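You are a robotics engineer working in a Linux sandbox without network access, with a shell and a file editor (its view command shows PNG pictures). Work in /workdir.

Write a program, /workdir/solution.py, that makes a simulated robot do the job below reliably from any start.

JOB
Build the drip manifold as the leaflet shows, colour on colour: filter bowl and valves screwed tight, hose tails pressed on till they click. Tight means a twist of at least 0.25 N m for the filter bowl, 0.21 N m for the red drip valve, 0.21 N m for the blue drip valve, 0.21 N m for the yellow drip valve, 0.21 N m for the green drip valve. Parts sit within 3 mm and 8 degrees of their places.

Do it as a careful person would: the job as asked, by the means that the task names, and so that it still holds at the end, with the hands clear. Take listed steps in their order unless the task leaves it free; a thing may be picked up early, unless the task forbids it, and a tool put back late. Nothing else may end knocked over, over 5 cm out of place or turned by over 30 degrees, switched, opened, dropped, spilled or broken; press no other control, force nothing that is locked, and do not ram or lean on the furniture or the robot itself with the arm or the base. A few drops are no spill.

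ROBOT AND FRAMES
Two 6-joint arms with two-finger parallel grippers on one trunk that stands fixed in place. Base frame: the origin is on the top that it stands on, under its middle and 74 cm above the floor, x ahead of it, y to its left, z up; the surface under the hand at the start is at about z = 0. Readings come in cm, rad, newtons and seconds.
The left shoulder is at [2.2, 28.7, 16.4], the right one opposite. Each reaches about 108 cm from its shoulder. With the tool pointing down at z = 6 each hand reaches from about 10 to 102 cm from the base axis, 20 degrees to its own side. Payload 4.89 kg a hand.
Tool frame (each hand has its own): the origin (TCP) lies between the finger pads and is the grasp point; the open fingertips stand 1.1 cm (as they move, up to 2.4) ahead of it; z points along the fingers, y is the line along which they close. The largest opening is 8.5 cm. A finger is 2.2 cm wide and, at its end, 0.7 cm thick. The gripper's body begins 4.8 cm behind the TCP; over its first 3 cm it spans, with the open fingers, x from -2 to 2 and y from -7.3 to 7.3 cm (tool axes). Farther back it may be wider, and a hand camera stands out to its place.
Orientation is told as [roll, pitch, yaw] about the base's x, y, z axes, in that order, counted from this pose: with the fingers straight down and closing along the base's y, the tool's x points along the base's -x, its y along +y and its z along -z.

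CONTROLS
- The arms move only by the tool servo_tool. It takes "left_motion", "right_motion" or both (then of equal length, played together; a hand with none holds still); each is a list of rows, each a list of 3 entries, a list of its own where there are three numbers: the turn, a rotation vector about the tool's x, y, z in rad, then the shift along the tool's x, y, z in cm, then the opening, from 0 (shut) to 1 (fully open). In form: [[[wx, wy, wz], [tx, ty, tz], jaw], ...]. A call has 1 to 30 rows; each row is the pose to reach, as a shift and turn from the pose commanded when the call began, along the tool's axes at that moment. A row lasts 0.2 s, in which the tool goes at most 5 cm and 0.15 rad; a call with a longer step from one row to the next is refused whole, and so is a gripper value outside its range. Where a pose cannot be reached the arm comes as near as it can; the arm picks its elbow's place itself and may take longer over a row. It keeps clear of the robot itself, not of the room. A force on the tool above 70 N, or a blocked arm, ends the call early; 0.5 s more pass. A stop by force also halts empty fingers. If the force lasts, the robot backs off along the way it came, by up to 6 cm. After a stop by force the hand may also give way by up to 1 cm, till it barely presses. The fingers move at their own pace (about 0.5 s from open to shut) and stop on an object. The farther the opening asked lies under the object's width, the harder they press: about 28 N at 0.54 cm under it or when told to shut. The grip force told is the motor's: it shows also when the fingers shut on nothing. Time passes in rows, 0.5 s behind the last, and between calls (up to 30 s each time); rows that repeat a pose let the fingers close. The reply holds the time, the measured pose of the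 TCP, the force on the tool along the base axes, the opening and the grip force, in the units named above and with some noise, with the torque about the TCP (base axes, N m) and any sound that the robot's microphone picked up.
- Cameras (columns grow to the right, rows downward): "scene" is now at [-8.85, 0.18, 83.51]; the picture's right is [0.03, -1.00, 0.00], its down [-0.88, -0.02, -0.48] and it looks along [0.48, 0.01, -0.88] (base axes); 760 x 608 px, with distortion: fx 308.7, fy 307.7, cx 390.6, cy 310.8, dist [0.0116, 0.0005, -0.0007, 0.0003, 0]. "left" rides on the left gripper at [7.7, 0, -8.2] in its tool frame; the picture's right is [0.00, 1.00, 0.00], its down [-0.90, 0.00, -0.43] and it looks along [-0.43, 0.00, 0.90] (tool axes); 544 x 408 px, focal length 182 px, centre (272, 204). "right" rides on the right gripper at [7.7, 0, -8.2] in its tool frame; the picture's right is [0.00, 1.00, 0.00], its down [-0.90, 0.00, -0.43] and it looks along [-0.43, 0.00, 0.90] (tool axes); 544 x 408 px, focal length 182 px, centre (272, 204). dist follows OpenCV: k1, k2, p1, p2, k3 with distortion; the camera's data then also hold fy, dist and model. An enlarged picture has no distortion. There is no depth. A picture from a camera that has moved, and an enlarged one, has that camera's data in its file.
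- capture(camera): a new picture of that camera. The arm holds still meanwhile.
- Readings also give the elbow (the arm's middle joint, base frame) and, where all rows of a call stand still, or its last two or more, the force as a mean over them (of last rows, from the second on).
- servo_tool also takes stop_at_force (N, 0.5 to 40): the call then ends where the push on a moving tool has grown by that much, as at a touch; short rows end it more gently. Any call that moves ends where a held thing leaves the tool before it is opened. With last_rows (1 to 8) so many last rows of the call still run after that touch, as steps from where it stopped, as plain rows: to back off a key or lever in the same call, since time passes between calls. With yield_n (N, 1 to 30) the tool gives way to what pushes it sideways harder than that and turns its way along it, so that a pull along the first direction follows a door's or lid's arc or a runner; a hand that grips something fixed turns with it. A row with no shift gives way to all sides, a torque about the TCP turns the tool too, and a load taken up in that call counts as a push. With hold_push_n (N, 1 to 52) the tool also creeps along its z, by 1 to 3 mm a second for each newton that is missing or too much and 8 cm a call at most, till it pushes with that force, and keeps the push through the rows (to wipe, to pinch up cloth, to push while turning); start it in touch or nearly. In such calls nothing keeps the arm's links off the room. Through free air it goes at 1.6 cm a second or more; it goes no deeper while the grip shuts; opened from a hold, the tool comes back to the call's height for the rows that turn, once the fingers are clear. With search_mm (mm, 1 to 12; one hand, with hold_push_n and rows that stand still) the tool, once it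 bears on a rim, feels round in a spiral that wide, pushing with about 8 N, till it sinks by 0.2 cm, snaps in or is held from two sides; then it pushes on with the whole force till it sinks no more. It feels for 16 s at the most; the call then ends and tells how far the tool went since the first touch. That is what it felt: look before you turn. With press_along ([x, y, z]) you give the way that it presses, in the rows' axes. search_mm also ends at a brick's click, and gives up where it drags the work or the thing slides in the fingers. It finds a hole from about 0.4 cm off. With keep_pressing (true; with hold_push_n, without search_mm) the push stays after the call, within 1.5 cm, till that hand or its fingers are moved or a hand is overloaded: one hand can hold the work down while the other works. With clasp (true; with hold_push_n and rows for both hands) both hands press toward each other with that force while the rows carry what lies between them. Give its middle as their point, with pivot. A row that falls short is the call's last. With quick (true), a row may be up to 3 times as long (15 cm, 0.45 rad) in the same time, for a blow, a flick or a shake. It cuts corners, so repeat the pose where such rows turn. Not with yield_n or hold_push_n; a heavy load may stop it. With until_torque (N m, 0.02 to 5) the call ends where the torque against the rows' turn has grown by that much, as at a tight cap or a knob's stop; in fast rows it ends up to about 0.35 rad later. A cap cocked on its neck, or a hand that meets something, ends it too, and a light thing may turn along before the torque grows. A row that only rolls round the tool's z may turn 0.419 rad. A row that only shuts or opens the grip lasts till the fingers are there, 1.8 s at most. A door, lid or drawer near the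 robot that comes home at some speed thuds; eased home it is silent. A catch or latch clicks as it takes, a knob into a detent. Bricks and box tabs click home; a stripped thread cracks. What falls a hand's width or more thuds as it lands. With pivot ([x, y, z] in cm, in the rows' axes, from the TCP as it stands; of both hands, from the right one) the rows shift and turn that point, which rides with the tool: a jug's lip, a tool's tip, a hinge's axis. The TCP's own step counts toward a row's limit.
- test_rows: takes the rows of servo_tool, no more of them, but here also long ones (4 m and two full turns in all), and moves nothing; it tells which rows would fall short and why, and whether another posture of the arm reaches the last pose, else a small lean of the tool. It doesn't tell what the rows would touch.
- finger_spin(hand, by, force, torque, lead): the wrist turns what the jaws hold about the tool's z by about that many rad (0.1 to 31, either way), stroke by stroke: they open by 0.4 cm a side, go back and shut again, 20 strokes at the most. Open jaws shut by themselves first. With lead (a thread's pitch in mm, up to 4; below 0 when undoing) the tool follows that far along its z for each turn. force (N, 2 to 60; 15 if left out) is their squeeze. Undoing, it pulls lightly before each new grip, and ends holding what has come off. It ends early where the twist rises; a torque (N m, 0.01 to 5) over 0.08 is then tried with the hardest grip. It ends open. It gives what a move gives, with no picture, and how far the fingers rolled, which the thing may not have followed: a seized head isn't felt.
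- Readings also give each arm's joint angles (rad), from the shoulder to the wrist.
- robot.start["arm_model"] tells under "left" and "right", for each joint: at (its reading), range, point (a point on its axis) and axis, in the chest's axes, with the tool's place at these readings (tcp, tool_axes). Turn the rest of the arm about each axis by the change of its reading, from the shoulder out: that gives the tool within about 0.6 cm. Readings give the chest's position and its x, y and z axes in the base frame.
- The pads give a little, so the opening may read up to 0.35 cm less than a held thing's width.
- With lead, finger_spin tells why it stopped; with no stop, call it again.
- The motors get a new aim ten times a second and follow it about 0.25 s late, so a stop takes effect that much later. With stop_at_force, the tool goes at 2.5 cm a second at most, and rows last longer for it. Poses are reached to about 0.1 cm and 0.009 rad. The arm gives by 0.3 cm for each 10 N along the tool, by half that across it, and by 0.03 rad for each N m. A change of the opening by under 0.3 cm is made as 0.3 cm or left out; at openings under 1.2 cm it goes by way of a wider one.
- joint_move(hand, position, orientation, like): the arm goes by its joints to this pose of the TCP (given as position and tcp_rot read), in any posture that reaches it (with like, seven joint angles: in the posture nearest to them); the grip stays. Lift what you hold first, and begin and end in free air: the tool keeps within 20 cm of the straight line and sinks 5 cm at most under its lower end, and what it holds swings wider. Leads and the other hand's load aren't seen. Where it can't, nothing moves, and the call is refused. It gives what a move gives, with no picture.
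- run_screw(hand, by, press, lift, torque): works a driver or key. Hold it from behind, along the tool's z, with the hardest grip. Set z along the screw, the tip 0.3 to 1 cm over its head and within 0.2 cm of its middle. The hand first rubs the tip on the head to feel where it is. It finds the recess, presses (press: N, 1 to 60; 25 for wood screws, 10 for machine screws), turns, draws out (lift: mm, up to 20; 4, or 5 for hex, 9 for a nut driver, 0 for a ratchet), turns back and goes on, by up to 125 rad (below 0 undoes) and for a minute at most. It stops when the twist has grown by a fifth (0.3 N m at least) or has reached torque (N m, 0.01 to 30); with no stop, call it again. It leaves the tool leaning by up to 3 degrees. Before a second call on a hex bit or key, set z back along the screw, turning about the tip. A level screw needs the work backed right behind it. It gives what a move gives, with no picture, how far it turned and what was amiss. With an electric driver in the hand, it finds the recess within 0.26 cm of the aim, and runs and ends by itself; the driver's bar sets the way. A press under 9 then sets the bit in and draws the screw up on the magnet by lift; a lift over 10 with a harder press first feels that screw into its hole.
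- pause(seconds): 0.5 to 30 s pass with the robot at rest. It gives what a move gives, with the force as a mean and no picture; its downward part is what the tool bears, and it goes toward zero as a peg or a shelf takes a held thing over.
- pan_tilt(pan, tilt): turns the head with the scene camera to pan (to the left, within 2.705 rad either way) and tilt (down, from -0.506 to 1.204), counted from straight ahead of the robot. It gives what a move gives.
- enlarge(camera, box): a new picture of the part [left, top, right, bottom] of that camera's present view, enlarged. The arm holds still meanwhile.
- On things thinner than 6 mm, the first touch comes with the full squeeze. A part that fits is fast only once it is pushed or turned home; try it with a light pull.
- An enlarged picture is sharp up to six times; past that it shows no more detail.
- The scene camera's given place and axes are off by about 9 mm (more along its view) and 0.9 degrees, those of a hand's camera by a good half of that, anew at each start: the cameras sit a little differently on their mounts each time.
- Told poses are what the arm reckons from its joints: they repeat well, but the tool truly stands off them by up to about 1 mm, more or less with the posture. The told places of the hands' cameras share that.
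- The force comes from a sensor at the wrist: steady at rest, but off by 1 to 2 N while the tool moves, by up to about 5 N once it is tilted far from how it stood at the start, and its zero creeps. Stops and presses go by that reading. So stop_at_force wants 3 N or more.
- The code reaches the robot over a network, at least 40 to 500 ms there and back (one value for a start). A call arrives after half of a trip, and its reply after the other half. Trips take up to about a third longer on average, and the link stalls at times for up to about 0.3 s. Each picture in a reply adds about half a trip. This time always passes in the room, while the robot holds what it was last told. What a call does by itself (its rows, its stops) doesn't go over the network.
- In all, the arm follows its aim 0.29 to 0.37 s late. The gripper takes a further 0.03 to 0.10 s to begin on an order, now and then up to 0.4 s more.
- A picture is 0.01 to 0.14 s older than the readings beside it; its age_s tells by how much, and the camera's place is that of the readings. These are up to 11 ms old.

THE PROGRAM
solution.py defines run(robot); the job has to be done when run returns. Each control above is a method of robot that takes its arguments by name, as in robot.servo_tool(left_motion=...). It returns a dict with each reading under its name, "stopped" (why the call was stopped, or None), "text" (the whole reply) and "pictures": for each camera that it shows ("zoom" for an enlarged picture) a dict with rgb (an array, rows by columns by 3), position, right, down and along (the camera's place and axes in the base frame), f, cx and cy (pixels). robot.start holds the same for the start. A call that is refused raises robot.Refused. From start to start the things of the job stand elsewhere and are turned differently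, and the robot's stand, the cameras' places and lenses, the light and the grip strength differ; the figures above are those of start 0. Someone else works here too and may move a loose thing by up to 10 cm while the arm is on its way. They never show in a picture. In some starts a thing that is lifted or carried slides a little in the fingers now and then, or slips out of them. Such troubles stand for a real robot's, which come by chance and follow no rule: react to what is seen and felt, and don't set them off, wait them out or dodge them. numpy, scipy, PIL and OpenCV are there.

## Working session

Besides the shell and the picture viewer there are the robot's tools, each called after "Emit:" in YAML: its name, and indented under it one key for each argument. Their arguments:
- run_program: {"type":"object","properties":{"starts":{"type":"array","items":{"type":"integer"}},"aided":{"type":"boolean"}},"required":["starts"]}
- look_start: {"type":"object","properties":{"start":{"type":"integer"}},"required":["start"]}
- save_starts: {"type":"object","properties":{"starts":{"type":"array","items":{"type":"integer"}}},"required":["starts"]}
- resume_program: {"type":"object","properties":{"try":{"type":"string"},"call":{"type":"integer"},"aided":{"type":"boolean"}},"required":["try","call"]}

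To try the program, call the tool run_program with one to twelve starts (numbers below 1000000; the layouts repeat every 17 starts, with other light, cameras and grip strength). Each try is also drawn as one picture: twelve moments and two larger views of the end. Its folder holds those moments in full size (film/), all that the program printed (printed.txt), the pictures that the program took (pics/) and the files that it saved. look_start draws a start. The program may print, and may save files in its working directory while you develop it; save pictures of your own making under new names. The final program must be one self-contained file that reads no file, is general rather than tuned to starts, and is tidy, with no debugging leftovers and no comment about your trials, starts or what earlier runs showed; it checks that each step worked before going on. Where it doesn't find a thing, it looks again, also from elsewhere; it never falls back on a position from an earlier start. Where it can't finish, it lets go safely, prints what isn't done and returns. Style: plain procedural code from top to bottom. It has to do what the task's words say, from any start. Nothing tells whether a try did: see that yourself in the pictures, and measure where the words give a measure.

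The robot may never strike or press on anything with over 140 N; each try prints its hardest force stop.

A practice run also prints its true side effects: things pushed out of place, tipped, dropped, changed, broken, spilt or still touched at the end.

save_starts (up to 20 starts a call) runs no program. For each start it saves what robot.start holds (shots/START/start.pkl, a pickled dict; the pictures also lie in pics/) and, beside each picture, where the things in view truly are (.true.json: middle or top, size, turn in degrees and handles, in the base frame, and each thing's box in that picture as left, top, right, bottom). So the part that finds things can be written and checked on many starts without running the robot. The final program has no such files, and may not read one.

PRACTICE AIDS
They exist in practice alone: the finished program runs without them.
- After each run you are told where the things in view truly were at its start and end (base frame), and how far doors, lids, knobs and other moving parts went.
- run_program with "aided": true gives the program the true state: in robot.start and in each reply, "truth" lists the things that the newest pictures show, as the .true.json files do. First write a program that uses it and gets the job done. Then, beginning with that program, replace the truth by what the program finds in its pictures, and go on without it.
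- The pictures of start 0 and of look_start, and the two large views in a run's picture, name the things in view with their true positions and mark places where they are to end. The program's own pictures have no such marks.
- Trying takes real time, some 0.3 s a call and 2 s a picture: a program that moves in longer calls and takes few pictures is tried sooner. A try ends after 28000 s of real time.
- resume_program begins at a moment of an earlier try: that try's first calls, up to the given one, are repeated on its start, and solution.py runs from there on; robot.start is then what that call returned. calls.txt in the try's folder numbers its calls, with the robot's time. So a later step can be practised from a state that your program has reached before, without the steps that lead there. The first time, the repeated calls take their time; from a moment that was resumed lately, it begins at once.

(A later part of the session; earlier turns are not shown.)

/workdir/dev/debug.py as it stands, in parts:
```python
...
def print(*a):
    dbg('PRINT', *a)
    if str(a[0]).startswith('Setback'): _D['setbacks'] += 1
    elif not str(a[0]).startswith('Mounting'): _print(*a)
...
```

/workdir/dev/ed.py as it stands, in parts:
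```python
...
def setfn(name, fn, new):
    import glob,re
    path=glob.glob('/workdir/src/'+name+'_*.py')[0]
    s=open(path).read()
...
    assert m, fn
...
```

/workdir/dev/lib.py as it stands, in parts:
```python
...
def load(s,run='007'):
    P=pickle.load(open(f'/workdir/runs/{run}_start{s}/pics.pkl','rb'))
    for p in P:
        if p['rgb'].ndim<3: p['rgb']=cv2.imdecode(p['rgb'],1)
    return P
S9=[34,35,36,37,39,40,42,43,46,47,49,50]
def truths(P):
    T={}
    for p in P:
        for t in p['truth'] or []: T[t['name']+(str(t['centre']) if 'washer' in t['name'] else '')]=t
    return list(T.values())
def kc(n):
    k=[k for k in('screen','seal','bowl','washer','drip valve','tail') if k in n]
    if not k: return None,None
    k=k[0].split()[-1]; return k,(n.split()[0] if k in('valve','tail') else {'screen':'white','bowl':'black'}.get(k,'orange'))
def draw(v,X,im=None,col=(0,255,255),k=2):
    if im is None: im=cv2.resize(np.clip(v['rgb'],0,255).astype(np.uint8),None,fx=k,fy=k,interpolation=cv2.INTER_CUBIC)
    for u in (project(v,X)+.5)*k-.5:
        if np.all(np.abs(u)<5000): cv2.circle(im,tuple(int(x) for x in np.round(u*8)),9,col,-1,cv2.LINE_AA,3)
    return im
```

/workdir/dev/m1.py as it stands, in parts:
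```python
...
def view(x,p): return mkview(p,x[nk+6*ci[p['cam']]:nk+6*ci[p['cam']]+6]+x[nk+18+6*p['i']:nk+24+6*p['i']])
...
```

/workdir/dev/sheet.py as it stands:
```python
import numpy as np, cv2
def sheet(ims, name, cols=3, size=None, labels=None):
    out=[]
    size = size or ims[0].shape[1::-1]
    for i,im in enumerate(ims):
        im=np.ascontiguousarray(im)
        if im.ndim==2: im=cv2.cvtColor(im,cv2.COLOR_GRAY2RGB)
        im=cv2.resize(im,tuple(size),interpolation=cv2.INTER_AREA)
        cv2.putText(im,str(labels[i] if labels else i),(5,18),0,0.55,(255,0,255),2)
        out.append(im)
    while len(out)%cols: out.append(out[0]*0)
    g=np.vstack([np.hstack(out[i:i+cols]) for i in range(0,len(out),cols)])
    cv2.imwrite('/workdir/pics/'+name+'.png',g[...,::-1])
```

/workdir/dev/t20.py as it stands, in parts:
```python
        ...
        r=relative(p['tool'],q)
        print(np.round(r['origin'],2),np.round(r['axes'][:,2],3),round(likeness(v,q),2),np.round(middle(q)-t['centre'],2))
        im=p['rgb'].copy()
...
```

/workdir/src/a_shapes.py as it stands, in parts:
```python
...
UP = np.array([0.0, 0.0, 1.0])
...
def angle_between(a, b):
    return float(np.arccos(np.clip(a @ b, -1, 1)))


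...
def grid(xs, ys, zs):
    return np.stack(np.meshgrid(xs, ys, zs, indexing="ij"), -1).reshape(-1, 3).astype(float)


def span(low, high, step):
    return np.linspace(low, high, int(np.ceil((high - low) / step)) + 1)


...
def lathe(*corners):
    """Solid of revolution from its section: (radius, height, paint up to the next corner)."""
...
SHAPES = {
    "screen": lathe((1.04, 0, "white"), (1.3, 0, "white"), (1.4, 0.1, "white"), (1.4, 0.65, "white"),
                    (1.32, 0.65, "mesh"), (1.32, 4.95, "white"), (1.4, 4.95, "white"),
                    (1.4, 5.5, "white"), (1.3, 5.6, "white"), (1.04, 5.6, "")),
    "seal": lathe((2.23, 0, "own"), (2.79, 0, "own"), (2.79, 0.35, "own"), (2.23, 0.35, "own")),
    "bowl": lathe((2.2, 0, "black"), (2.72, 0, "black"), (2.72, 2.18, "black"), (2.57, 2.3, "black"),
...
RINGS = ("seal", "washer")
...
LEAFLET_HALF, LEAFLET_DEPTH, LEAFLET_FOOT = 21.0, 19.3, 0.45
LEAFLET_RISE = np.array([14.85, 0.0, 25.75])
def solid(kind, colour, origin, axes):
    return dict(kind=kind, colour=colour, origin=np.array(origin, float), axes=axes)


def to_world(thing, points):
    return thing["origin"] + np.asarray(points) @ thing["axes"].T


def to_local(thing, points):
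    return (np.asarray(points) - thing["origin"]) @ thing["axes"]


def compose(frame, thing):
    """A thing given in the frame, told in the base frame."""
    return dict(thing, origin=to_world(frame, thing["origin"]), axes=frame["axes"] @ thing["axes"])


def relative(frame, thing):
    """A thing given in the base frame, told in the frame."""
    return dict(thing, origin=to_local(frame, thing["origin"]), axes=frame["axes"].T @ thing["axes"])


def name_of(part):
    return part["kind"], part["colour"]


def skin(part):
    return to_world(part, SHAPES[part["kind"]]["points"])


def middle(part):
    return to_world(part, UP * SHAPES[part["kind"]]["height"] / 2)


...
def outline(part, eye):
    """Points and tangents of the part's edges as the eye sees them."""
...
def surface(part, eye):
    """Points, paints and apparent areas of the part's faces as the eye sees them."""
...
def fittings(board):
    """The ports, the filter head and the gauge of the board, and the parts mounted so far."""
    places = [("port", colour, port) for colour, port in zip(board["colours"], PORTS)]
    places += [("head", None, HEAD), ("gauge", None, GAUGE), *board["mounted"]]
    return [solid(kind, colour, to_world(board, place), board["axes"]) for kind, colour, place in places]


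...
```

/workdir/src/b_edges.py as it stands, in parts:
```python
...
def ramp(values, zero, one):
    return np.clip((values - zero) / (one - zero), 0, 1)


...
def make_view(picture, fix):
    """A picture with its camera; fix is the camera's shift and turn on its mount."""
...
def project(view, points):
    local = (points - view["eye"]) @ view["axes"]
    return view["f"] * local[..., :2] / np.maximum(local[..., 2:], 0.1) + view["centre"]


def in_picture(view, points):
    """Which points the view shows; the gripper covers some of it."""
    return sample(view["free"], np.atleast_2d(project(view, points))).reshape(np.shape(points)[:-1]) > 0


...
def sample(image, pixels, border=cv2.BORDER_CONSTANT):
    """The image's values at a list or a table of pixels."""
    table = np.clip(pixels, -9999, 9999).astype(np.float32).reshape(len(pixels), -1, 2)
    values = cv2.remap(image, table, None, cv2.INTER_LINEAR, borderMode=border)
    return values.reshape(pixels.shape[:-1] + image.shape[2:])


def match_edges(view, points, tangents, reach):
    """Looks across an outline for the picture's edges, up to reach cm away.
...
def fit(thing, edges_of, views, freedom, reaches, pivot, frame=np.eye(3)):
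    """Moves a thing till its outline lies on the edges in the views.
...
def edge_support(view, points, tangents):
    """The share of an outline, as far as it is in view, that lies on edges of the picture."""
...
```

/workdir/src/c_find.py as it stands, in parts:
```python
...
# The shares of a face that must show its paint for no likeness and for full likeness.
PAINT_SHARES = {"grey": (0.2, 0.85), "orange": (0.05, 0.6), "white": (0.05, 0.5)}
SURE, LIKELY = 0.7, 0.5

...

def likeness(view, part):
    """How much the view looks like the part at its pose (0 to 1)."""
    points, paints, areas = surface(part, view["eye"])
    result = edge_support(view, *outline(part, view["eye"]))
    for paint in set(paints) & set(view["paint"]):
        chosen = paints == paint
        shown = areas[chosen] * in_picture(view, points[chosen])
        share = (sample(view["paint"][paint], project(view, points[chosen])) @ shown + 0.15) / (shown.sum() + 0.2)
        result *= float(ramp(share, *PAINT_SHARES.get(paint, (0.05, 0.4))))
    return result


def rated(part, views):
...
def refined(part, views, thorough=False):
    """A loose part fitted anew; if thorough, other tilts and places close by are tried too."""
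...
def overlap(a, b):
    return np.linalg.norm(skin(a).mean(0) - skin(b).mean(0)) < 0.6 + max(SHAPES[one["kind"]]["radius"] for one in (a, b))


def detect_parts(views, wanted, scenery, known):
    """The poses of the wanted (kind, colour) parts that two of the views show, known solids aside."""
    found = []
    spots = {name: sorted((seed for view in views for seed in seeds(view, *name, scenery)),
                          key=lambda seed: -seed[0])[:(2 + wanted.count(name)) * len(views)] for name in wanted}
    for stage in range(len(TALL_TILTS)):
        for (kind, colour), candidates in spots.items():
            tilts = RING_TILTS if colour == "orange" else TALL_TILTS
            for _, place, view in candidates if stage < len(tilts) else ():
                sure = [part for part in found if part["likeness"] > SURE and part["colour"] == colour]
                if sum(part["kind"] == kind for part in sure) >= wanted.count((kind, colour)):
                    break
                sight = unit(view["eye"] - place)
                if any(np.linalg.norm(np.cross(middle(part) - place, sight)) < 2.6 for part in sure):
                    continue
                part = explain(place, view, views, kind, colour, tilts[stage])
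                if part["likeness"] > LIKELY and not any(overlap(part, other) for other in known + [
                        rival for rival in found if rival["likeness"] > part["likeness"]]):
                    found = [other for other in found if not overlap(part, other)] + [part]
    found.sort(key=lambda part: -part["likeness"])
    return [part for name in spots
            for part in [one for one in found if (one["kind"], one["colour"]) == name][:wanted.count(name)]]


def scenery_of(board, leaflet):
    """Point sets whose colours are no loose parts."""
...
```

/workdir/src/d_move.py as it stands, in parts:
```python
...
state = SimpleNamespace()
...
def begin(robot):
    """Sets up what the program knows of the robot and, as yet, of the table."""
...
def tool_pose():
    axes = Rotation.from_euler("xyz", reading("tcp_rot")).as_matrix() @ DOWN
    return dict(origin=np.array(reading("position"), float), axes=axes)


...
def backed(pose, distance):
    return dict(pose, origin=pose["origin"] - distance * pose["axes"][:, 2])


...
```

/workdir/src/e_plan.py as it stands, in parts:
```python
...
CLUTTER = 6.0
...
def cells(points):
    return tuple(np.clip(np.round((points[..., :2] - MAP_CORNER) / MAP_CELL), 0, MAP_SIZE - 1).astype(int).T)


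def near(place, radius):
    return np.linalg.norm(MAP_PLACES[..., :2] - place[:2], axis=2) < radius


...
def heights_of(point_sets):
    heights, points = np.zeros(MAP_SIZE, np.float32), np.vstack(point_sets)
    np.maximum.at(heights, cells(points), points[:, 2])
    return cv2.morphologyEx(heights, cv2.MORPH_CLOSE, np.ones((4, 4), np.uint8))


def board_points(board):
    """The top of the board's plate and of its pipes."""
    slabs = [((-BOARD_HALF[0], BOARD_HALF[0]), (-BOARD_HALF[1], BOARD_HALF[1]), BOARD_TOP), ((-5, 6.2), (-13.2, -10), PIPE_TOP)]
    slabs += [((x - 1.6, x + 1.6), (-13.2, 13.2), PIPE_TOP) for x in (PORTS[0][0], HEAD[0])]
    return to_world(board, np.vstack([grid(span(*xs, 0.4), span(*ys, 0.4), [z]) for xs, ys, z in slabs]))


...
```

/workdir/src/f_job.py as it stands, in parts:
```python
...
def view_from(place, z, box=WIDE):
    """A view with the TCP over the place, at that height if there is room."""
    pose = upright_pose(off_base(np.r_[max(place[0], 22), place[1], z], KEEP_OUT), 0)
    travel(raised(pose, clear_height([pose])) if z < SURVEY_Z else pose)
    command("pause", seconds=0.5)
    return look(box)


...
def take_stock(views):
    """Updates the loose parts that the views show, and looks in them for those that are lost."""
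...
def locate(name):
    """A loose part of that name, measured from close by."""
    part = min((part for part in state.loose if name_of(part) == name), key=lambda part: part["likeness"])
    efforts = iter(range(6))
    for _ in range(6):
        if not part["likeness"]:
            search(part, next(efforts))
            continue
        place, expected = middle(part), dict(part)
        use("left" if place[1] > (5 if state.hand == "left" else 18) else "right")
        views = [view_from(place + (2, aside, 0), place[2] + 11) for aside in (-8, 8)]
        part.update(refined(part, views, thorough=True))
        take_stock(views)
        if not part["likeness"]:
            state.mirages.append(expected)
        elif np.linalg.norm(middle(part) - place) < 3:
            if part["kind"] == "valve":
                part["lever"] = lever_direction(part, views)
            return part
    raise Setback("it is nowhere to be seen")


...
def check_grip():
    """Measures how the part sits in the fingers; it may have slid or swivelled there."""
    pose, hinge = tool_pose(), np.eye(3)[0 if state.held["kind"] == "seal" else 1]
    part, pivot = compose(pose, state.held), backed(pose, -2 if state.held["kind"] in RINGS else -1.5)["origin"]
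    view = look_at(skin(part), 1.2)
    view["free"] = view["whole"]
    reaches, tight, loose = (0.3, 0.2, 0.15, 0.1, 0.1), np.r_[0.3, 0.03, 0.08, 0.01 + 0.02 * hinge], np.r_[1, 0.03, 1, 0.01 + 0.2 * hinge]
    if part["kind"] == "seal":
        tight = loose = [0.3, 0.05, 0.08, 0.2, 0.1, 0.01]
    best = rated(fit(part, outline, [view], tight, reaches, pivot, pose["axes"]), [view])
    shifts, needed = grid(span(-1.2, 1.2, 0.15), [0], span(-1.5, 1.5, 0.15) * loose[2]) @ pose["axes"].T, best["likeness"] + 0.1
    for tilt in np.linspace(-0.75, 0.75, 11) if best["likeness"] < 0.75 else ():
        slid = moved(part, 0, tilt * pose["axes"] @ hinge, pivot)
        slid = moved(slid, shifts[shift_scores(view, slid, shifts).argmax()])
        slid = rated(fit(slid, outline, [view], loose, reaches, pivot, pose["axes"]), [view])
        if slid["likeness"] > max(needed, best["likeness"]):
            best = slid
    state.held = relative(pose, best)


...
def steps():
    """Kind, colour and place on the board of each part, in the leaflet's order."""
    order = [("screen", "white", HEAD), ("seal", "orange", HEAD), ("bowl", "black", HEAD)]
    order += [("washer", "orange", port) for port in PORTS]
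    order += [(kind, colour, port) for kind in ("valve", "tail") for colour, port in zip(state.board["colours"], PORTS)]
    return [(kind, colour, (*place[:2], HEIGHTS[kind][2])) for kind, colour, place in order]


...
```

View /workdir/pics/a.png

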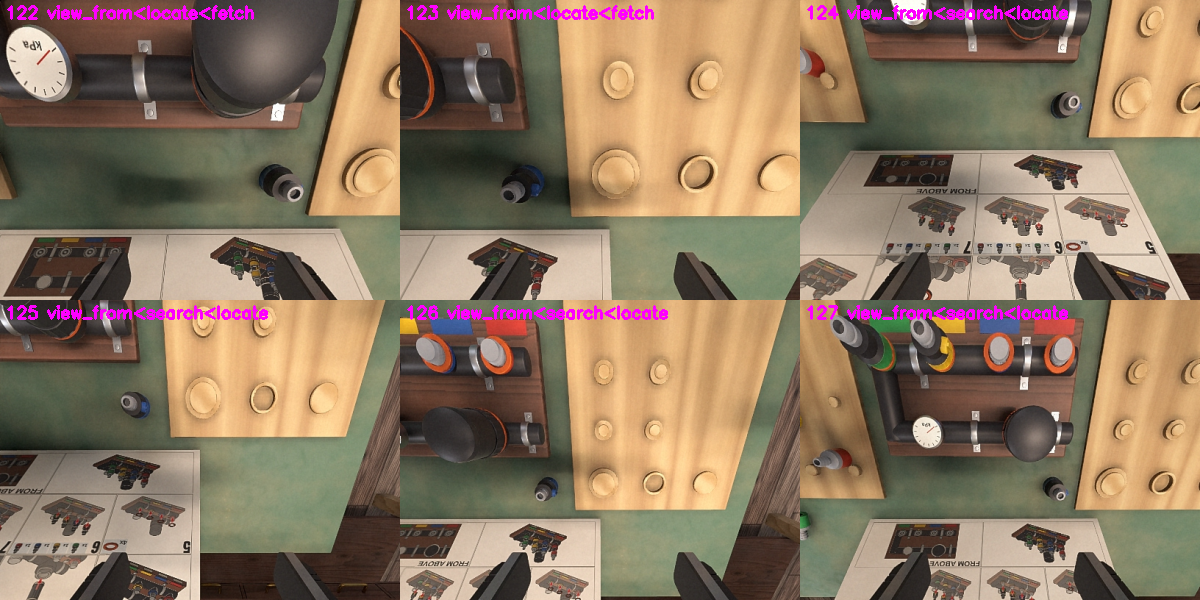

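```bash
cd /workdir && cat > dev/t21.py <<'E'
from lib import *
P=load('0','017')
ims=[]
part=[q for q in P[121]['loose'] if name_of(q)==('valve','blue')][0]
V=[make_view(P[i],P[i]['fix']) for i in range(122,128)]
part=refined(part,V)
print(part['likeness'])
for v in V:
    pts,paints,areas=surface(part,v['eye'])
    s=''
    for c in ('blue','black','grey'):
        px=sample(v['rgb'],project(v,pts[paints==c]))
        s+=f" {c} {np.median(px,0).round()} {np.average(sample(v['paint'][c],project(v,pts[paints==c])),weights=areas[paints==c]):.2f}"
    print(round(edge_support(v,*outline(part,v['eye'])),2),s)
    u=project(v,middle(part)).astype(int)
    ims.append(cv2.resize(np.clip(v['rgb'][max(0,u[1]-45):u[1]+45,u[0]-45:u[0]+45]*2,0,255).astype(np.uint8),(360,360),interpolation=cv2.INTER_CUBIC))
sheet(ims,'a',3,(360,360))
E
python3 dev/t21.py
```

```text
0.8855197626228275
0.89  blue [27. 33. 35.] 0.09 black [42. 40. 37.] 0.63 grey [77. 70. 67.] 0.58
0.81  blue [24. 36. 55.] 0.90 black [23. 22. 20.] 0.85 grey [77. 74. 70.] 0.70
0.92  blue [37. 41. 38.] 0.00 black [61. 56. 50.] 0.54 grey [97. 90. 81.] 0.77
0.93  blue [48. 60. 78.] 0.87 black [51. 51. 50.] 0.80 grey [118. 109. 105.] 0.98
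0.84  blue [37. 43. 59.] 0.53 black [45. 48. 44.] 0.83 grey [113. 105.  97.] 0.93
0.85  blue [36. 38. 34.] 0.00 black [47. 43. 37.] 0.63 grey [95. 89. 86.] 0.70
```

View /workdir/pics/a.png

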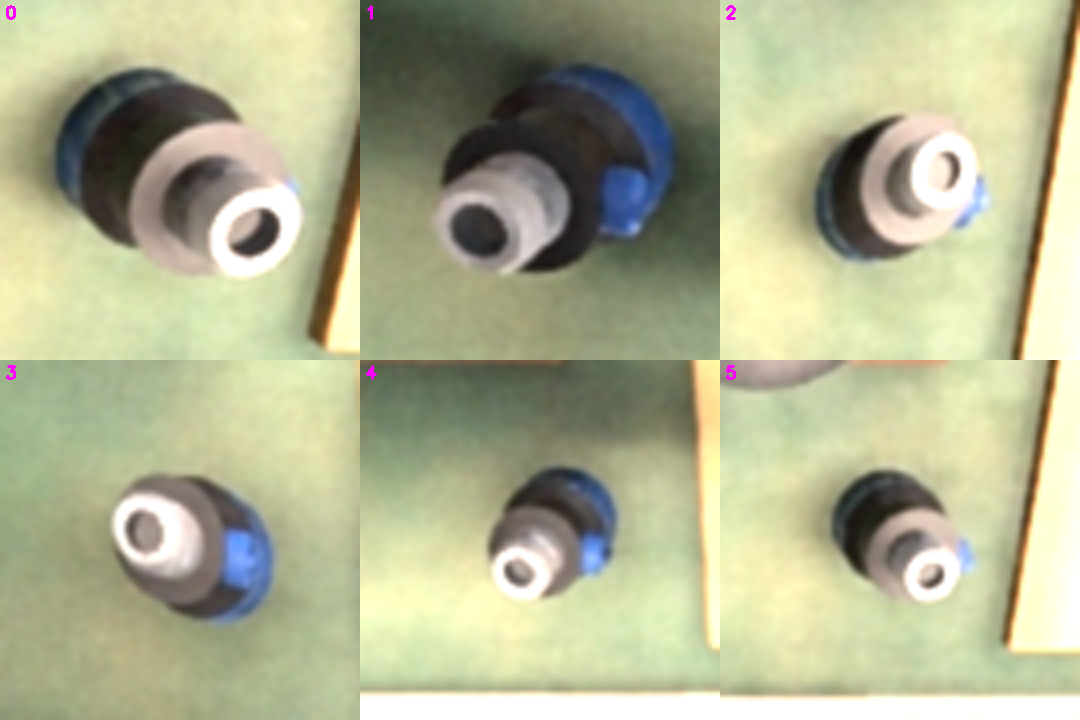

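```bash
cd /workdir; ls -t dev | head -40; cat dev/t9.py
```

```text
t21.py
t20.py
ev.sh
debug.py
ed.py
x5.py
lg.sh
x4.py
x3.py
xh.py
x2.py
xbuild.sh
x1.py
v.py
build.sh
t8.py
t9.py
w10.pkl
t12.py
feat.pkl
t11.py
cand0.pkl
cand1.pkl
t10.py
w9.pkl
t7.py
v9.py
t6.py
t5.py
fix9.pkl
t4.py
lib.py
e6.py
t3.py
t2.py
col.pkl
fix.pkl
t1.py
t0.py
cal0.npy
# offline planner test on the scans of run 009
from lib import *
import lib
FIX=pickle.load(open('dev/fix9.pkl','rb')); ims=[]; lab=[]
start=pickle.load(open('shots/0/start.pkl','rb'))
lib.reachable=lambda poses: all(np.linalg.norm(backed(p,24.2)['origin'][:2]-state.bases[state.hand])>25.4 for p in poses)
def setpose(p,gap):
    h=state.hand; state.readings[h+'_position']=p['origin']; state.readings[h+'_tcp_rot']=Rotation.from_matrix(p['axes']@DOWN).as_euler('xyz'); state.readings[h+'_finger_gap']=gap
try: W=pickle.load(open('dev/w10.pkl','rb'))
except Exception: W={}
for s in S9:
    begin(SimpleNamespace(start=start)); t0=time.time()
    if s not in W:
        P=load(s,'009')[:12]; V=[make_view(p,FIX[s,p['cam']]) for p in P]; state.board=FIX[s,'board']; state.leaflet=detect_leaflet(V)
        state.loose=[dict(solid(k,c,-50*UP,np.eye(3)),likeness=0) for k,c,_ in steps()]; take_stock(V); state.bare=bare_table(V); T=truths(P); out=[]
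        for p in state.loose:
            sh=[v for v in V if in_picture(v,middle(p))]; p.update(refined(p,sh,True))
            t=min([t for t in T if kc(t['name'])==name_of(p)],key=lambda t:np.linalg.norm(middle(p)-t['centre'])); e=np.linalg.norm(middle(p)-t['centre']); dt=np.degrees(angle_between(UP,p['axes'][:,2]))-t['tilt']
            if e>0.3 or abs(dt)>4: out.append((name_of(p),round(e,2),round(dt)))
            if p['kind']=='valve':
                p['lever']=lever_direction(p,sh)
                if t['tilt']<3: out.append('L%d'%((np.degrees(np.arctan2(p['lever'][1],p['lever'][0]))-t['yaw']+90+180)%360-180))
        print(s,round(time.time()-t0),out); W[s]=(state.board,state.leaflet,state.loose,state.bare); pickle.dump(W,open('dev/w10.pkl','wb'))
    state.board,state.leaflet,loose,state.bare=pickle.loads(pickle.dumps(W[s])); state.loose=list(loose); out=[]; t0=time.time()
    im=cv2.applyColorMap(np.uint8(np.clip(height_map()*20,0,255)),cv2.COLORMAP_VIRIDIS)[...,::-1].copy()
    for step,p in zip(steps(),loose):
        state.hand='left' if p['origin'][1]>18 else 'right'; txt=p['colour'][0]+p['kind'][0]
        for k in range(4):
            try:
                g=plan_grasp(p); txt+=f" {g['slant']}w{g['width']}/{np.linalg.norm(attitude(g['pose'])[0]):.2f}/c{g['cost']:.1f}"
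                state.loose=[o for o in state.loose if o is not p]; setpose(g['pose'],g['width']); state.held=relative(g['pose'],solid(*name_of(p),p['origin'],p['axes']))
                if held_slant()<END_ON: plan_placing(place_of(step,HEIGHTS[step[0]][1])); break
                d=plan_set_down(); p=compose(d,state.held); txt+=f" ->({middle(p)[0]:.0f},{middle(p)[1]:.0f},t{angle_between(p['axes'][:,2],UP):.2f})"
                if p['axes'][2,2]>0.9: p=solid(*name_of(p),p['origin']*(1,1,0),np.eye(3))
                state.loose.append(p); state.held=None
                a,b=(tuple(int(v) for v in cells(x))[::-1] for x in (d['origin'],backed(d,15)['origin'])); cv2.circle(im,a,5,(255,0,0),-1); cv2.line(im,a,b,(255,0,0),2)
            except Setback as e: txt+=' FAIL '+str(e); break
        state.held=None; state.board['mounted'].append(step)
        if k or g['cost']>1 or 'FAIL' in txt: out.append(txt)
    print(s,s%17,round(time.time()-t0),' | '.join(out),flush=True); ims.append(im[::-1,::-1]); lab.append(s)
sheet(ims,'a',3,(600,375),lab)
```

```bash
cd /workdir && nproc && cat dev/ed.py && cat > dev/t22.py <<'E'
# offline detection test: misses, wrong poses, weakest true part, best false part
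from lib import *
import lib, multiprocessing as mp
cv2.setNumThreads(1)
for a in sys.argv[1:]: exec(a,vars(lib))
FIX=pickle.load(open('dev/fix9.pkl','rb')); W=pickle.load(open('dev/w10.pkl','rb'))
start=pickle.load(open('shots/0/start.pkl','rb'))
def one(s):
    begin(SimpleNamespace(start=start)); t0=time.process_time()
    P=load(s,'009')[:12]; V=[make_view(p,FIX[s,p['cam']]) for p in P]; state.board,state.leaflet=W[s][:2]
    state.loose=[dict(solid(k,c,-50*UP,np.eye(3)),likeness=0) for k,c,_ in steps()]; take_stock(V); T=truths(P); out=[]
    for p in state.loose:
        t=min([t for t in T if kc(t['name'])==name_of(p)],key=lambda t:np.linalg.norm(middle(p)-t['centre'])); e=np.linalg.norm(middle(p)-t['centre']); dt=np.degrees(angle_between(UP,p['axes'][:,2]))-t['tilt']
        if e>0.6 or abs(dt)>10 or p['likeness']<0.7: out.append((name_of(p),round(e,2),round(dt),round(p['likeness'],2)))
    t1=time.process_time()-t0
    lib.LIKELY=0.3
    F=detect_parts(V,list({name_of(p) for p in state.loose}),scenery_of(state.board,state.leaflet),state.loose+fittings(state.board))
    lib.LIKELY=0.5
    return f"{s} {t1:.0f}s min {min(p['likeness'] for p in state.loose):.2f} {out} FALSE {[(name_of(p),middle(p).round(),round(p['likeness'],2)) for p in F]}"
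with mp.Pool(4) as pool:
    for r in pool.imap(one,S9): print(r,flush=True)
E
time OMP_NUM_THREADS=1 python3 dev/t22.py
```

```text
2
def sub(name, old, new, count=1):
    import glob
    path=glob.glob('/workdir/src/'+name+'_*.py')[0] if len(name)==1 else name
    s=open(path).read()
    assert s.count(old)>=1, ('missing', path, old)
    assert count!=1 or s.count(old)==1, ('multi', old)
    open(path,'w').write(s.replace(old,new))
def setfn(name, fn, new):
    import glob,re
    path=glob.glob('/workdir/src/'+name+'_*.py')[0]
    s=open(path).read()
    m=re.search(r'^def '+fn+r'\(.*?(?=\n\n\n|\Z)', s, re.S|re.M)
    assert m, fn
    open(path,'w').write(s[:m.start()]+new.strip('\n')+s[m.end():])
34 6s min 0.78 [] FALSE [(('valve', 'red'), array([29., 12.,  4.]), 0.67), (('tail', 'red'), array([ 50., -48.,   2.]), 0.32), (('tail', 'blue'), array([ 39., -44.,   3.]), 0.45), (('screen', 'white'), array([44., 39.,  4.]), 0.71), (('washer', 'orange'), array([30., 23.,  4.]), 0.68), (('valve', 'green'), array([29., -8.,  4.]), 0.6), (('bowl', 'black'), array([37.,  7.,  3.]), 0.6), (('tail', 'yellow'), array([45., 33.,  1.]), 0.3), (('tail', 'green'), array([ 47., -25.,   1.]), 0.31)]
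35 7s min 0.82 [] FALSE [(('valve', 'red'), array([ 51., -35.,   3.]), 0.31), (('valve', 'blue'), array([29., 15.,  4.]), 0.68), (('screen', 'white'), array([55., -8.,  1.]), 0.73), (('washer', 'orange'), array([ 33., -11.,   1.]), 0.31), (('valve', 'yellow'), array([29.,  8.,  4.]), 0.68), (('valve', 'green'), array([ 55., -24.,   2.]), 0.35), (('bowl', 'black'), array([ 52., -65.,   4.]), 0.62)]
36 25s min 0.62 [(('tail', 'yellow'), np.float64(0.35), 0, 0.68), (('tail', 'red'), np.float64(0.31), 6, 0.62)] FALSE [(('tail', 'blue'), array([27.,  6.,  2.]), 0.31), (('screen', 'white'), array([38.,  0.,  7.]), 0.57), (('washer', 'orange'), array([ 43., -31.,   2.]), 0.49), (('seal', 'orange'), array([37., 25.,  5.]), 0.34), (('bowl', 'black'), array([38., 12.,  2.]), 0.59)]
37 6s min 0.73 [] FALSE [(('valve', 'blue'), array([29., 15.,  3.]), 0.62), (('tail', 'red'), array([ 54., -26.,   2.]), 0.37), (('screen', 'white'), array([52., 55.,  4.]), 0.63), (('washer', 'orange'), array([30., 40.,  4.]), 0.63), (('valve', 'yellow'), array([29.,  9.,  3.]), 0.71), (('valve', 'green'), array([ 54., -17.,   2.]), 0.36), (('bowl', 'black'), array([37., 19.,  3.]), 0.65)]
Still running in the background as job /tmp/bash_jobs.1000/e20fe2787572 (pid 4582).
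```

```bash
cd /workdir && cat /tmp/bash_jobs.1000/e20fe2787572/stdout | tail -n +5 | cut -c1-700; top -bn1 | head -14
```

```text
    s=open(path).read()
    assert s.count(old)>=1, ('missing', path, old)
    assert count!=1 or s.count(old)==1, ('multi', old)
    open(path,'w').write(s.replace(old,new))
def setfn(name, fn, new):
    import glob,re
    path=glob.glob('/workdir/src/'+name+'_*.py')[0]
    s=open(path).read()
    m=re.search(r'^def '+fn+r'\(.*?(?=\n\n\n|\Z)', s, re.S|re.M)
    assert m, fn
    open(path,'w').write(s[:m.start()]+new.strip('\n')+s[m.end():])
34 6s min 0.78 [] FALSE [(('valve', 'red'), array([29., 12.,  4.]), 0.67), (('tail', 'red'), array([ 50., -48.,   2.]), 0.32), (('tail', 'blue'), array([ 39., -44.,   3.]), 0.45), (('screen', 'white'), array([44., 39.,  4.]), 0.71), (('washer', 'orange'), array([30., 23.,  4.]), 0.68), (('valve', 'green'), array([29., -8.,  4.]), 0.6), (('bowl', 'black'), array([37.,  7.,  3.]), 0.6), (('tail', 'yellow'), array([45., 33.,  1.]), 0.3), (('tail', 'green'), array([ 47., -25.,   1.]), 0.31)]
35 7s min 0.82 [] FALSE [(('valve', 'red'), array([ 51., -35.,   3.]), 0.31), (('valve', 'blue'), array([29., 15.,  4.]), 0.68), (('screen', 'white'), array([55., -8.,  1.]), 0.73), (('washer', 'orange'), array([ 33., -11.,   1.]), 0.31), (('valve', 'yellow'), array([29.,  8.,  4.]), 0.68), (('valve', 'green'), array([ 55., -24.,   2.]), 0.35), (('bowl', 'black'), array([ 52., -65.,   4.]), 0.62)]
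36 25s min 0.62 [(('tail', 'yellow'), np.float64(0.35), 0, 0.68), (('tail', 'red'), np.float64(0.31), 6, 0.62)] FALSE [(('tail', 'blue'), array([27.,  6.,  2.]), 0.31), (('screen', 'white'), array([38.,  0.,  7.]), 0.57), (('washer', 'orange'), array([ 43., -31.,   2.]), 0.49), (('seal', 'orange'), array([37., 25.,  5.]), 0.34), (('bowl', 'black'), array([38., 12.,  2.]), 0.59)]
37 6s min 0.73 [] FALSE [(('valve', 'blue'), array([29., 15.,  3.]), 0.62), (('tail', 'red'), array([ 54., -26.,   2.]), 0.37), (('screen', 'white'), array([52., 55.,  4.]), 0.63), (('washer', 'orange'), array([30., 40.,  4.]), 0.63), (('valve', 'yellow'), array([29.,  9.,  3.]), 0.71), (('valve', 'green'), array([ 54., -17.,   2.]), 0.36), (('bowl', 'black'), array([37., 19.,  3.]), 0.65)]
top - 14:59:53 up 11:05,  0 users,  load average: 4.00, 3.68, 2.24
Tasks: 87 total, 5 running, 82 sleep, 0 d-sleep, 0 stopped, 0 zombie
%Cpu(s):100.0 us,  0.0 sy,  0.0 ni,  0.0 id,  0.0 wa,  0.0 hi,  0.0 si,  0.0 st 
MiB Mem :   3984.7 total,   2754.8 free,   1207.0 used,    249.8 buff/cache     
MiB Swap:      0.0 total,      0.0 free,      0.0 used.   2777.7 avail Mem 

  PID USER      PR  NI    VIRT    RES    SHR S  %CPU  %MEM     TIME+ COMMAND
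 4588 agent     20   0  579896 282360  20864 R  49.6   6.9   5:54.39 python3.13
 4589 agent     20   0  581788 284156  20800 R  49.6   7.0   5:55.43 python3.13
 4590 agent     20   0  574964 277660  21036 R  49.6   6.8   5:54.35 python3.13
 4591 agent     20   0  579876 282420  20972 R  49.6   6.9   5:55.80 python3.13
    1 root      10 -10   65424  13340   9900 S   0.0   0.3   1:45.25 process_a+
    2 root      20   0       0      0      0 S   0.0   0.0   0:00.00 kthreadd
    3 root      20   0       0      0      0 S   0.0   0.0   0:00.00 pool_work+
```

```bash
cd /workdir && kill -- -$(cat /tmp/bash_jobs.1000/e20fe2787572/pid); cat > dev/p1.py <<'E'
import sys; sys.path.insert(0,'dev'); from ed import *
setfn('c','likeness','''
def likeness(view, part):
    """How much the view looks like the part at its pose (0 to 1)."""
    points, paints, areas = surface(part, view["eye"])
    result = edge_support(view, *outline(part, view["eye"]))
    for paint in set(paints) & set(view["paint"]):
        chosen = paints == paint
        pixels, shown = project(view, points[chosen]), areas[chosen] * in_picture(view, points[chosen])
        suits = np.maximum(sample(view["paint"][paint], pixels), IN_SHADE.get(paint, 0) * sample(view["paint"]["black"], pixels))
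        result *= float(ramp((suits @ shown + 0.15) / (shown.sum() + 0.2), *PAINT_SHARES.get(paint, (0.05, 0.4))))
    return result
''')
sub('c','''PAINT_SHARES = {"grey": (0.2, 0.85), "orange": (0.05, 0.6), "white": (0.05, 0.5)}
''','''PAINT_SHARES = {"grey": (0.2, 0.75), "orange": (0.05, 0.6), "white": (0.05, 0.5)}
# How much a black pixel counts for the paints that look black in deep shade.
IN_SHADE = {"blue": 0.3, "grey": 0.4}
''')
sub('c','''                if part["likeness"] > LIKELY and not any(overlap(part, other) for other in known + [
                        rival for rival in found if rival["likeness"] > part["likeness"]]):
''','''                rivals = known + [other for other in found if other["likeness"] > part["likeness"]]
                if part["likeness"] > LIKELY and can_rest(part) and not any(overlap(part, other) for other in rivals):
''')
setfn('e','height_map','''
def leaflet_points(leaflet):
    """The top of the leaflet, which stands like a tent."""
    tent = grid(span(-0.3, LEAFLET_DEPTH, 0.2), span(-LEAFLET_HALF - 0.3, LEAFLET_HALF + 0.3, 0.4), [0])
    tent[:, 2] = 1 + np.interp(tent[:, 0], (0, LEAFLET_RISE[0], LEAFLET_DEPTH), (0, LEAFLET_RISE[2], 0))
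    return to_world(leaflet, tent)


def can_rest(part):
    """Whether a part could lie like that: neither in the air nor inside the board or the leaflet."""
    points = skin(part)
    above = points[:, 2] - heights_of([board_points(state.board), leaflet_points(state.leaflet)])[cells(points)]
    return np.median(above) > -0.7 and above.min() < 3


def height_map(without=None):
    """How high things stand on the table; where the table doesn't show, unknown clutter may."""
    solids = fittings(state.board) + [part for part in state.loose if part is not without]
    things = heights_of([board_points(state.board), leaflet_points(state.leaflet)] + [skin(one) for one in solids])
    ground = np.where(state.bare, 0, CLUTTER)
    if without:
        ground[near(middle(without), 8)] = skin(without)[:, 2].min() - (0.9 if without["kind"] in RINGS else -0.2)
    return np.where(things > 0, np.maximum(things, ground), ground).astype(np.float32)
''')
sub('f','''        views = [view_from(place + (2, aside, 0), place[2] + 11) for aside in (-8, 8)]
        part.update(refined(part, views, thorough=True))
''','''        views = [view_from(place + (2, -8, 0), place[2] + 11)]
        for offset in ((2, 8, 0), (9, 1, 0), (-4, 1, 0)):
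            views.append(view_from(place + offset, place[2] + 11))
            part.update(refined(expected, views, thorough=True))
            if part["likeness"] > SURE:
                break
''')
sub('f','''    pose, hinge = tool_pose(), np.eye(3)[0 if state.held["kind"] == "seal" else 1]
    part, pivot = compose(pose, state.held), backed(pose, -2 if state.held["kind"] in RINGS else -1.5)["origin"]
''','''    pose, hinge = tool_pose(), np.eye(3)[0 if state.held["kind"] == "seal" else 1]
    part, pivot = compose(pose, state.held), backed(pose, -2 if state.held["kind"] in RINGS else -1.5)["origin"]
''')
sub('f','''    if part["kind"] == "seal":
        tight = loose = [0.3, 0.05, 0.08, 0.2, 0.1, 0.01]
''','''    if part["kind"] in RINGS:
        tight = loose = [0.3, 0.05, 0.08 if part["kind"] == "seal" else 1, 0.2, 0.1, 0.01]
''')
E
python3 dev/p1.py && cat > dev/t20.py <<'E'
from lib import *
import lib
for s in ('2','0','14'):
  P=load(s,'017')
  for i,p in enumerate(P):
    if 'check_grip' not in p['tag'] or p['held']['kind']!='washer': continue
    v=make_view(p,p['fix']); part=compose(p['tool'],p['held'])
    t=min([t for t in p['truth'] if 'washer' in t['name']],key=lambda t:np.linalg.norm(middle(part)-t['centre']))
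    o=f"{s} {i} tilt {t['tilt']}"
    for fr in ([0.3,0.05,1,0.2,0.1,0.01],):
        q=fit(part,outline,[v],fr,(0.3,0.2,0.15,0.1,0.1),middle(part),p['tool']['axes'])
        r=relative(p['tool'],q)
        o+=f" | {np.round(r['origin'],2)} {np.degrees(r['axes'][:2,2]).round()} {likeness(v,q):.2f} E {np.round((middle(q)-t['centre'])@p['tool']['axes'],2)}"
    pts,n,e,f=match_edges(v,*outline(q,v['eye']),0.08); L=to_local(q,pts); rad=np.hypot(L[:,0],L[:,1]); out=np.sign(((n@q['axes'])[:,:2]*L[:,:2]).sum(1))
    for m in (rad>1.4,rad<1.4): o+=f" dr {np.median((-e*out)[m&f]):.3f}"
    if i%2==0 or s!='2': print(o)
E
python3 dev/t20.py
```

```text
2 58 tilt 2 | [-0.12  0.04  2.01] [2. 3.] 0.94 E [-0.17  0.07  0.31] dr -0.010 dr 0.025
2 68 tilt 4 | [-0.14 -0.    2.39] [1. 3.] 0.95 E [-0.23 -0.02  0.24] dr -0.010 dr 0.016
2 78 tilt 6 | [-0.06  0.05  2.36] [ 2. -5.] 0.95 E [-0.16  0.02  0.37] dr -0.009 dr 0.025
2 88 tilt 5 | [-0.18  0.06  2.32] [ 2. -5.] 0.96 E [-0.22  0.01  0.34] dr -0.006 dr 0.021
2 98 tilt 6 | [-0.11  0.07  2.32] [ 2. -6.] 0.95 E [-0.18  0.06  0.32] dr -0.010 dr 0.027
2 108 tilt 5 | [-0.2  0.   2.3] [2. 5.] 0.95 E [-0.21 -0.    0.24] dr -0.011 dr 0.021
0 50 tilt 4 | [-0.06  0.01  2.07] [1. 3.] 0.91 E [-0.03  0.06  0.22] dr -0.009 dr 0.024
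0 57 tilt 3 | [-0.12  0.01  1.92] [0. 3.] 0.87 E [-0.11 -0.01  0.2 ] dr -0.007 dr 0.020
0 59 tilt 3 | [-0.17  0.02  1.96] [1. 4.] 0.88 E [-0.12  0.02  0.29] dr -0.008 dr 0.028
0 61 tilt 3 | [-0.2   0.01  2.07] [2. 3.] 0.95 E [-0.19 -0.05  0.41] dr -0.008 dr 0.015
0 62 tilt 4 | [-0.18 -0.02  2.04] [2. 4.] 0.94 E [-0.19  0.01  0.39] dr -0.010 dr 0.023
0 67 tilt 2 | [-0.08  0.04  2.36] [ 1. -1.] 0.92 E [-0.21  0.05  0.25] dr -0.007 dr 0.016
0 74 tilt 4 | [-0.15 -0.02  1.9 ] [1. 3.] 0.87 E [-0.17 -0.03  0.24] dr -0.017 dr 0.016
0 76 tilt 4 | [-0.18 -0.03  1.94] [1. 4.] 0.91 E [-0.24 -0.02  0.27] dr -0.008 dr 0.018
0 78 tilt 4 | [-0.16 -0.01  1.91] [1. 4.] 0.93 E [-0.24  0.04  0.27] dr -0.004 dr 0.010
0 79 tilt 3 | [-0.14 -0.01  1.93] [1. 3.] 0.92 E [-0.23 -0.    0.26] dr -0.008 dr 0.017
0 84 tilt 2 | [-0.13 -0.03  2.34] [ 1. -2.] 0.88 E [-0.21 -0.05  0.21] dr -0.008 dr 0.020
0 91 tilt 3 | [-0.05 -0.07  1.9 ] [0. 3.] 0.92 E [-0.1  -0.09  0.17] dr -0.008 dr 0.028
0 93 tilt 3 | [-0.15 -0.02  2.  ] [1. 3.] 0.86 E [-0.18  0.04  0.26] dr -0.009 dr 0.025
0 95 tilt 3 | [-0.17 -0.01  1.99] [1. 2.] 0.89 E [-0.22  0.01  0.28] dr -0.008 dr 0.015
0 96 tilt 2 | [-0.17 -0.03  2.01] [2. 3.] 0.92 E [-0.2  -0.04  0.32] dr -0.006 dr 0.013
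0 101 tilt 3 | [-0.12  0.03  2.39] [2. 2.] 0.94 E [-0.14  0.03  0.23] dr -0.006 dr 0.014
14 53 tilt 7 | [-0.12  0.02  1.85] [-1.  6.] 0.86 E [-0.12  0.02  0.08] dr -0.008 dr 0.034
14 60 tilt 4 | [-0.24  0.05  2.14] [10. -5.] 0.86 E [-0.19 -0.04  0.11] dr -0.008 dr 0.013
14 67 tilt 2 | [-0.21  0.08  1.95] [11. -4.] 0.91 E [-0.2   0.06  0.23] dr -0.012 dr 0.021
14 69 tilt 2 | [-0.24  0.08  1.95] [11. -2.] 0.90 E [-0.23  0.05  0.17] dr -0.010 dr 0.023
14 71 tilt 2 | [-0.29  0.12  1.96] [12. -3.] 0.89 E [-0.27  0.14  0.21] dr -0.009 dr 0.012
14 72 tilt 2 | [-0.33  0.09  2.01] [12. -2.] 0.91 E [-0.3   0.12  0.25] dr -0.010 dr 0.014
14 77 tilt 5 | [-0.03  0.04  2.25] [ 1. -5.] 0.92 E [-0.04  0.07  0.25] dr -0.009 dr 0.023
14 79 tilt 6 | [-0.14  0.02  2.14] [-2. -5.] 0.88 E [-0.19 -0.07  0.2 ] dr -0.012 dr 0.016
14 81 tilt 5 | [-0.2   0.05  2.27] [-1. -5.] 0.85 E [-0.26  0.    0.4 ] dr -0.010 dr 0.019
14 82 tilt 5 | [-0.2   0.04  2.29] [-0. -5.] 0.89 E [-0.29  0.03  0.41] dr -0.010 dr 0.018
14 87 tilt 0 | [-0.13  0.01  2.49] [1. 0.] 0.87 E [-0.15  0.01  0.21] dr -0.009 dr 0.010
14 94 tilt 0 | [-0.07  0.04  2.24] [ 0. -1.] 0.89 E [-0.1   0.01  0.28] dr -0.008 dr 0.025
```

```bash
cd /workdir && cat > dev/t23.py <<'E'
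from lib import *
P=load('14','017'); p=P[87]
v=make_view(p,p['fix']); part=compose(p['tool'],p['held'])
q=fit(part,outline,[v],[0.3,0.05,1,0.2,0.1,0.01],(0.3,0.2,0.15,0.1,0.1),middle(part),p['tool']['axes'])
im=draw(v,outline(q,v['eye'])[0],k=4); u=(project(v,middle(q))*4).astype(int)
cv2.imwrite('pics/a.png',im[u[1]-480:u[1]+480,u[0]-560:u[0]+560,::-1])
E
python3 dev/t23.py
```

```text
(no output)
```

View /workdir/pics/a.png

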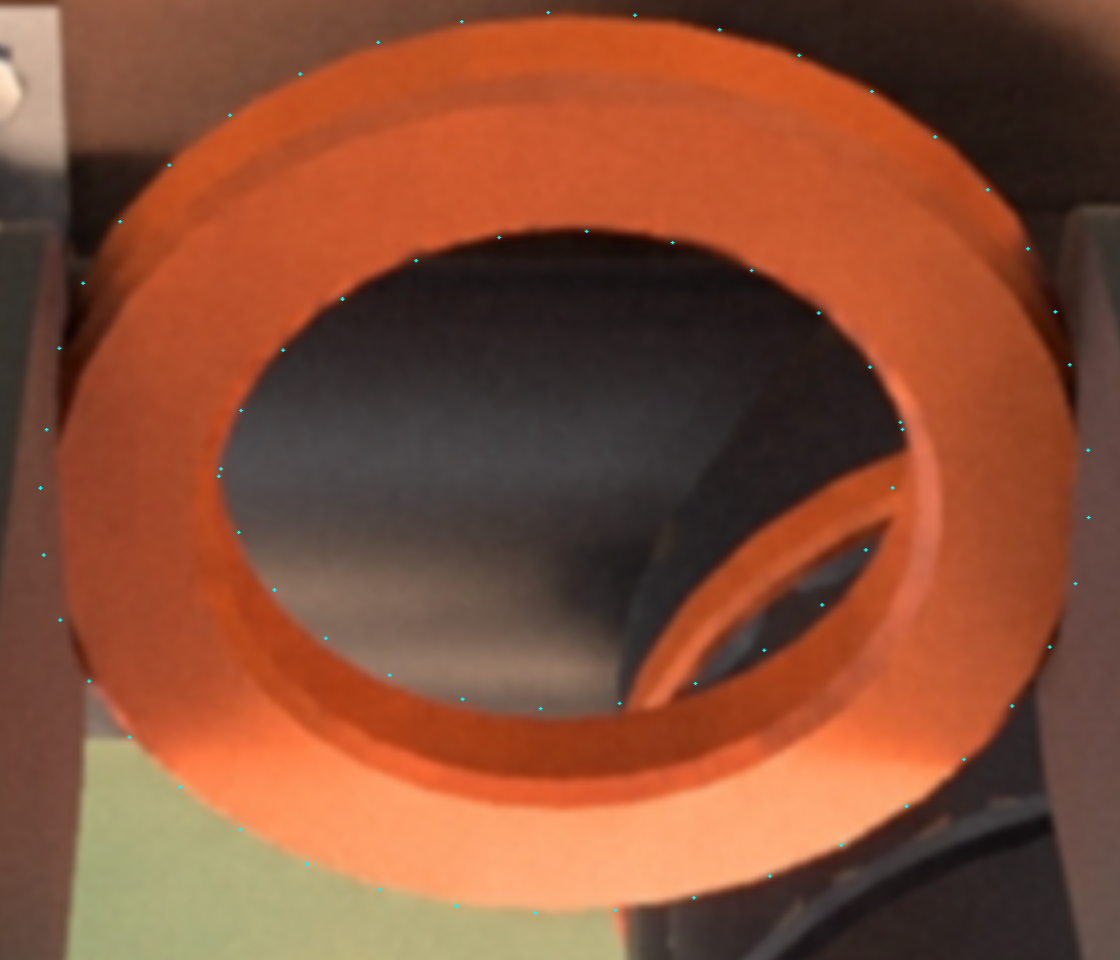

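```bash
cd /workdir && cat > dev/t24.py <<'E'
from lib import *
import lib, itertools
D=[]
for s in ('2','0','14'):
  P=load(s,'017'); k=0
  for i,p in enumerate(P):
    if 'check_grip' not in p['tag'] or p['held']['kind']!='washer': continue
    k+=1
    if k%3: continue
    v=make_view(p,p['fix']); part=compose(p['tool'],p['held'])
    t=min([t for t in p['truth'] if 'washer' in t['name']],key=lambda t:np.linalg.norm(middle(part)-t['centre']))
    D.append((v,part,t,p['tool']))
def ev(ro,ri,h,c):
    SHAPES['washer']=lathe(*[(r,z,'own') for r,z in ((ri+c,0),(ro-c,0),(ro,c),(ro,h-c),(ro-c,h),(ri+c,h),(ri,h-c),(ri,c))])
    E=[];R=[];dr=[]
    for v,part,t,tool in D:
        q=fit(part,outline,[v],[0.3,0.05,1,0.2,0.1,0.01],(0.3,0.2,0.15,0.1,0.1),middle(part),tool['axes'])
        E.append((middle(q)-t['centre'])@tool['axes'])
        pts,n,e,f=match_edges(v,*outline(q,v['eye']),0.08); L=to_local(q,pts); rad=np.hypot(L[:,0],L[:,1]); out=np.sign(((n@q['axes'])[:,:2]*L[:,:2]).sum(1))
        R.append(np.median(np.abs(e[f]))); dr.append([np.median((-e*out)[m&f]) for m in (rad>1.4,rad<1.4)]+[len(e)/1000])
    print(ro,ri,h,c,'E',np.mean(E,0).round(2),np.std(E,0).round(2),'res',np.mean(R).round(4),np.mean(dr,0).round(3))
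for a in itertools.product((1.65,),(1.08,1.1),(0.36,0.4),(0.07,0.09)): ev(*a)
E
python3 dev/t24.py
```

```text
1.65 1.08 0.36 0.07 E [-0.06  0.02  0.11] [0.06 0.05 0.05] res 0.0101 [ 0.004 -0.008  0.064]
1.65 1.08 0.36 0.09 E [-0.06  0.02  0.11] [0.07 0.05 0.05] res 0.014 [ 0.006 -0.021  0.064]
1.65 1.08 0.4 0.07 E [-0.09  0.02  0.14] [0.06 0.05 0.05] res 0.007 [-0.     0.004  0.066]
1.65 1.08 0.4 0.09 E [-0.06  0.02  0.11] [0.06 0.05 0.05] res 0.0102 [ 0.004 -0.008  0.064]
1.65 1.1 0.36 0.07 E [-0.1   0.02  0.16] [0.07 0.05 0.06] res 0.0144 [ 0.008 -0.022  0.065]
1.65 1.1 0.36 0.09 E [-0.1   0.02  0.16] [0.07 0.05 0.07] res 0.0181 [ 0.008 -0.037  0.065]
1.65 1.1 0.4 0.07 E [-0.11  0.03  0.17] [0.07 0.05 0.06] res 0.0097 [ 0.005 -0.008  0.067]
1.65 1.1 0.4 0.09 E [-0.1   0.02  0.16] [0.07 0.05 0.07] res 0.0144 [ 0.008 -0.022  0.065]
```

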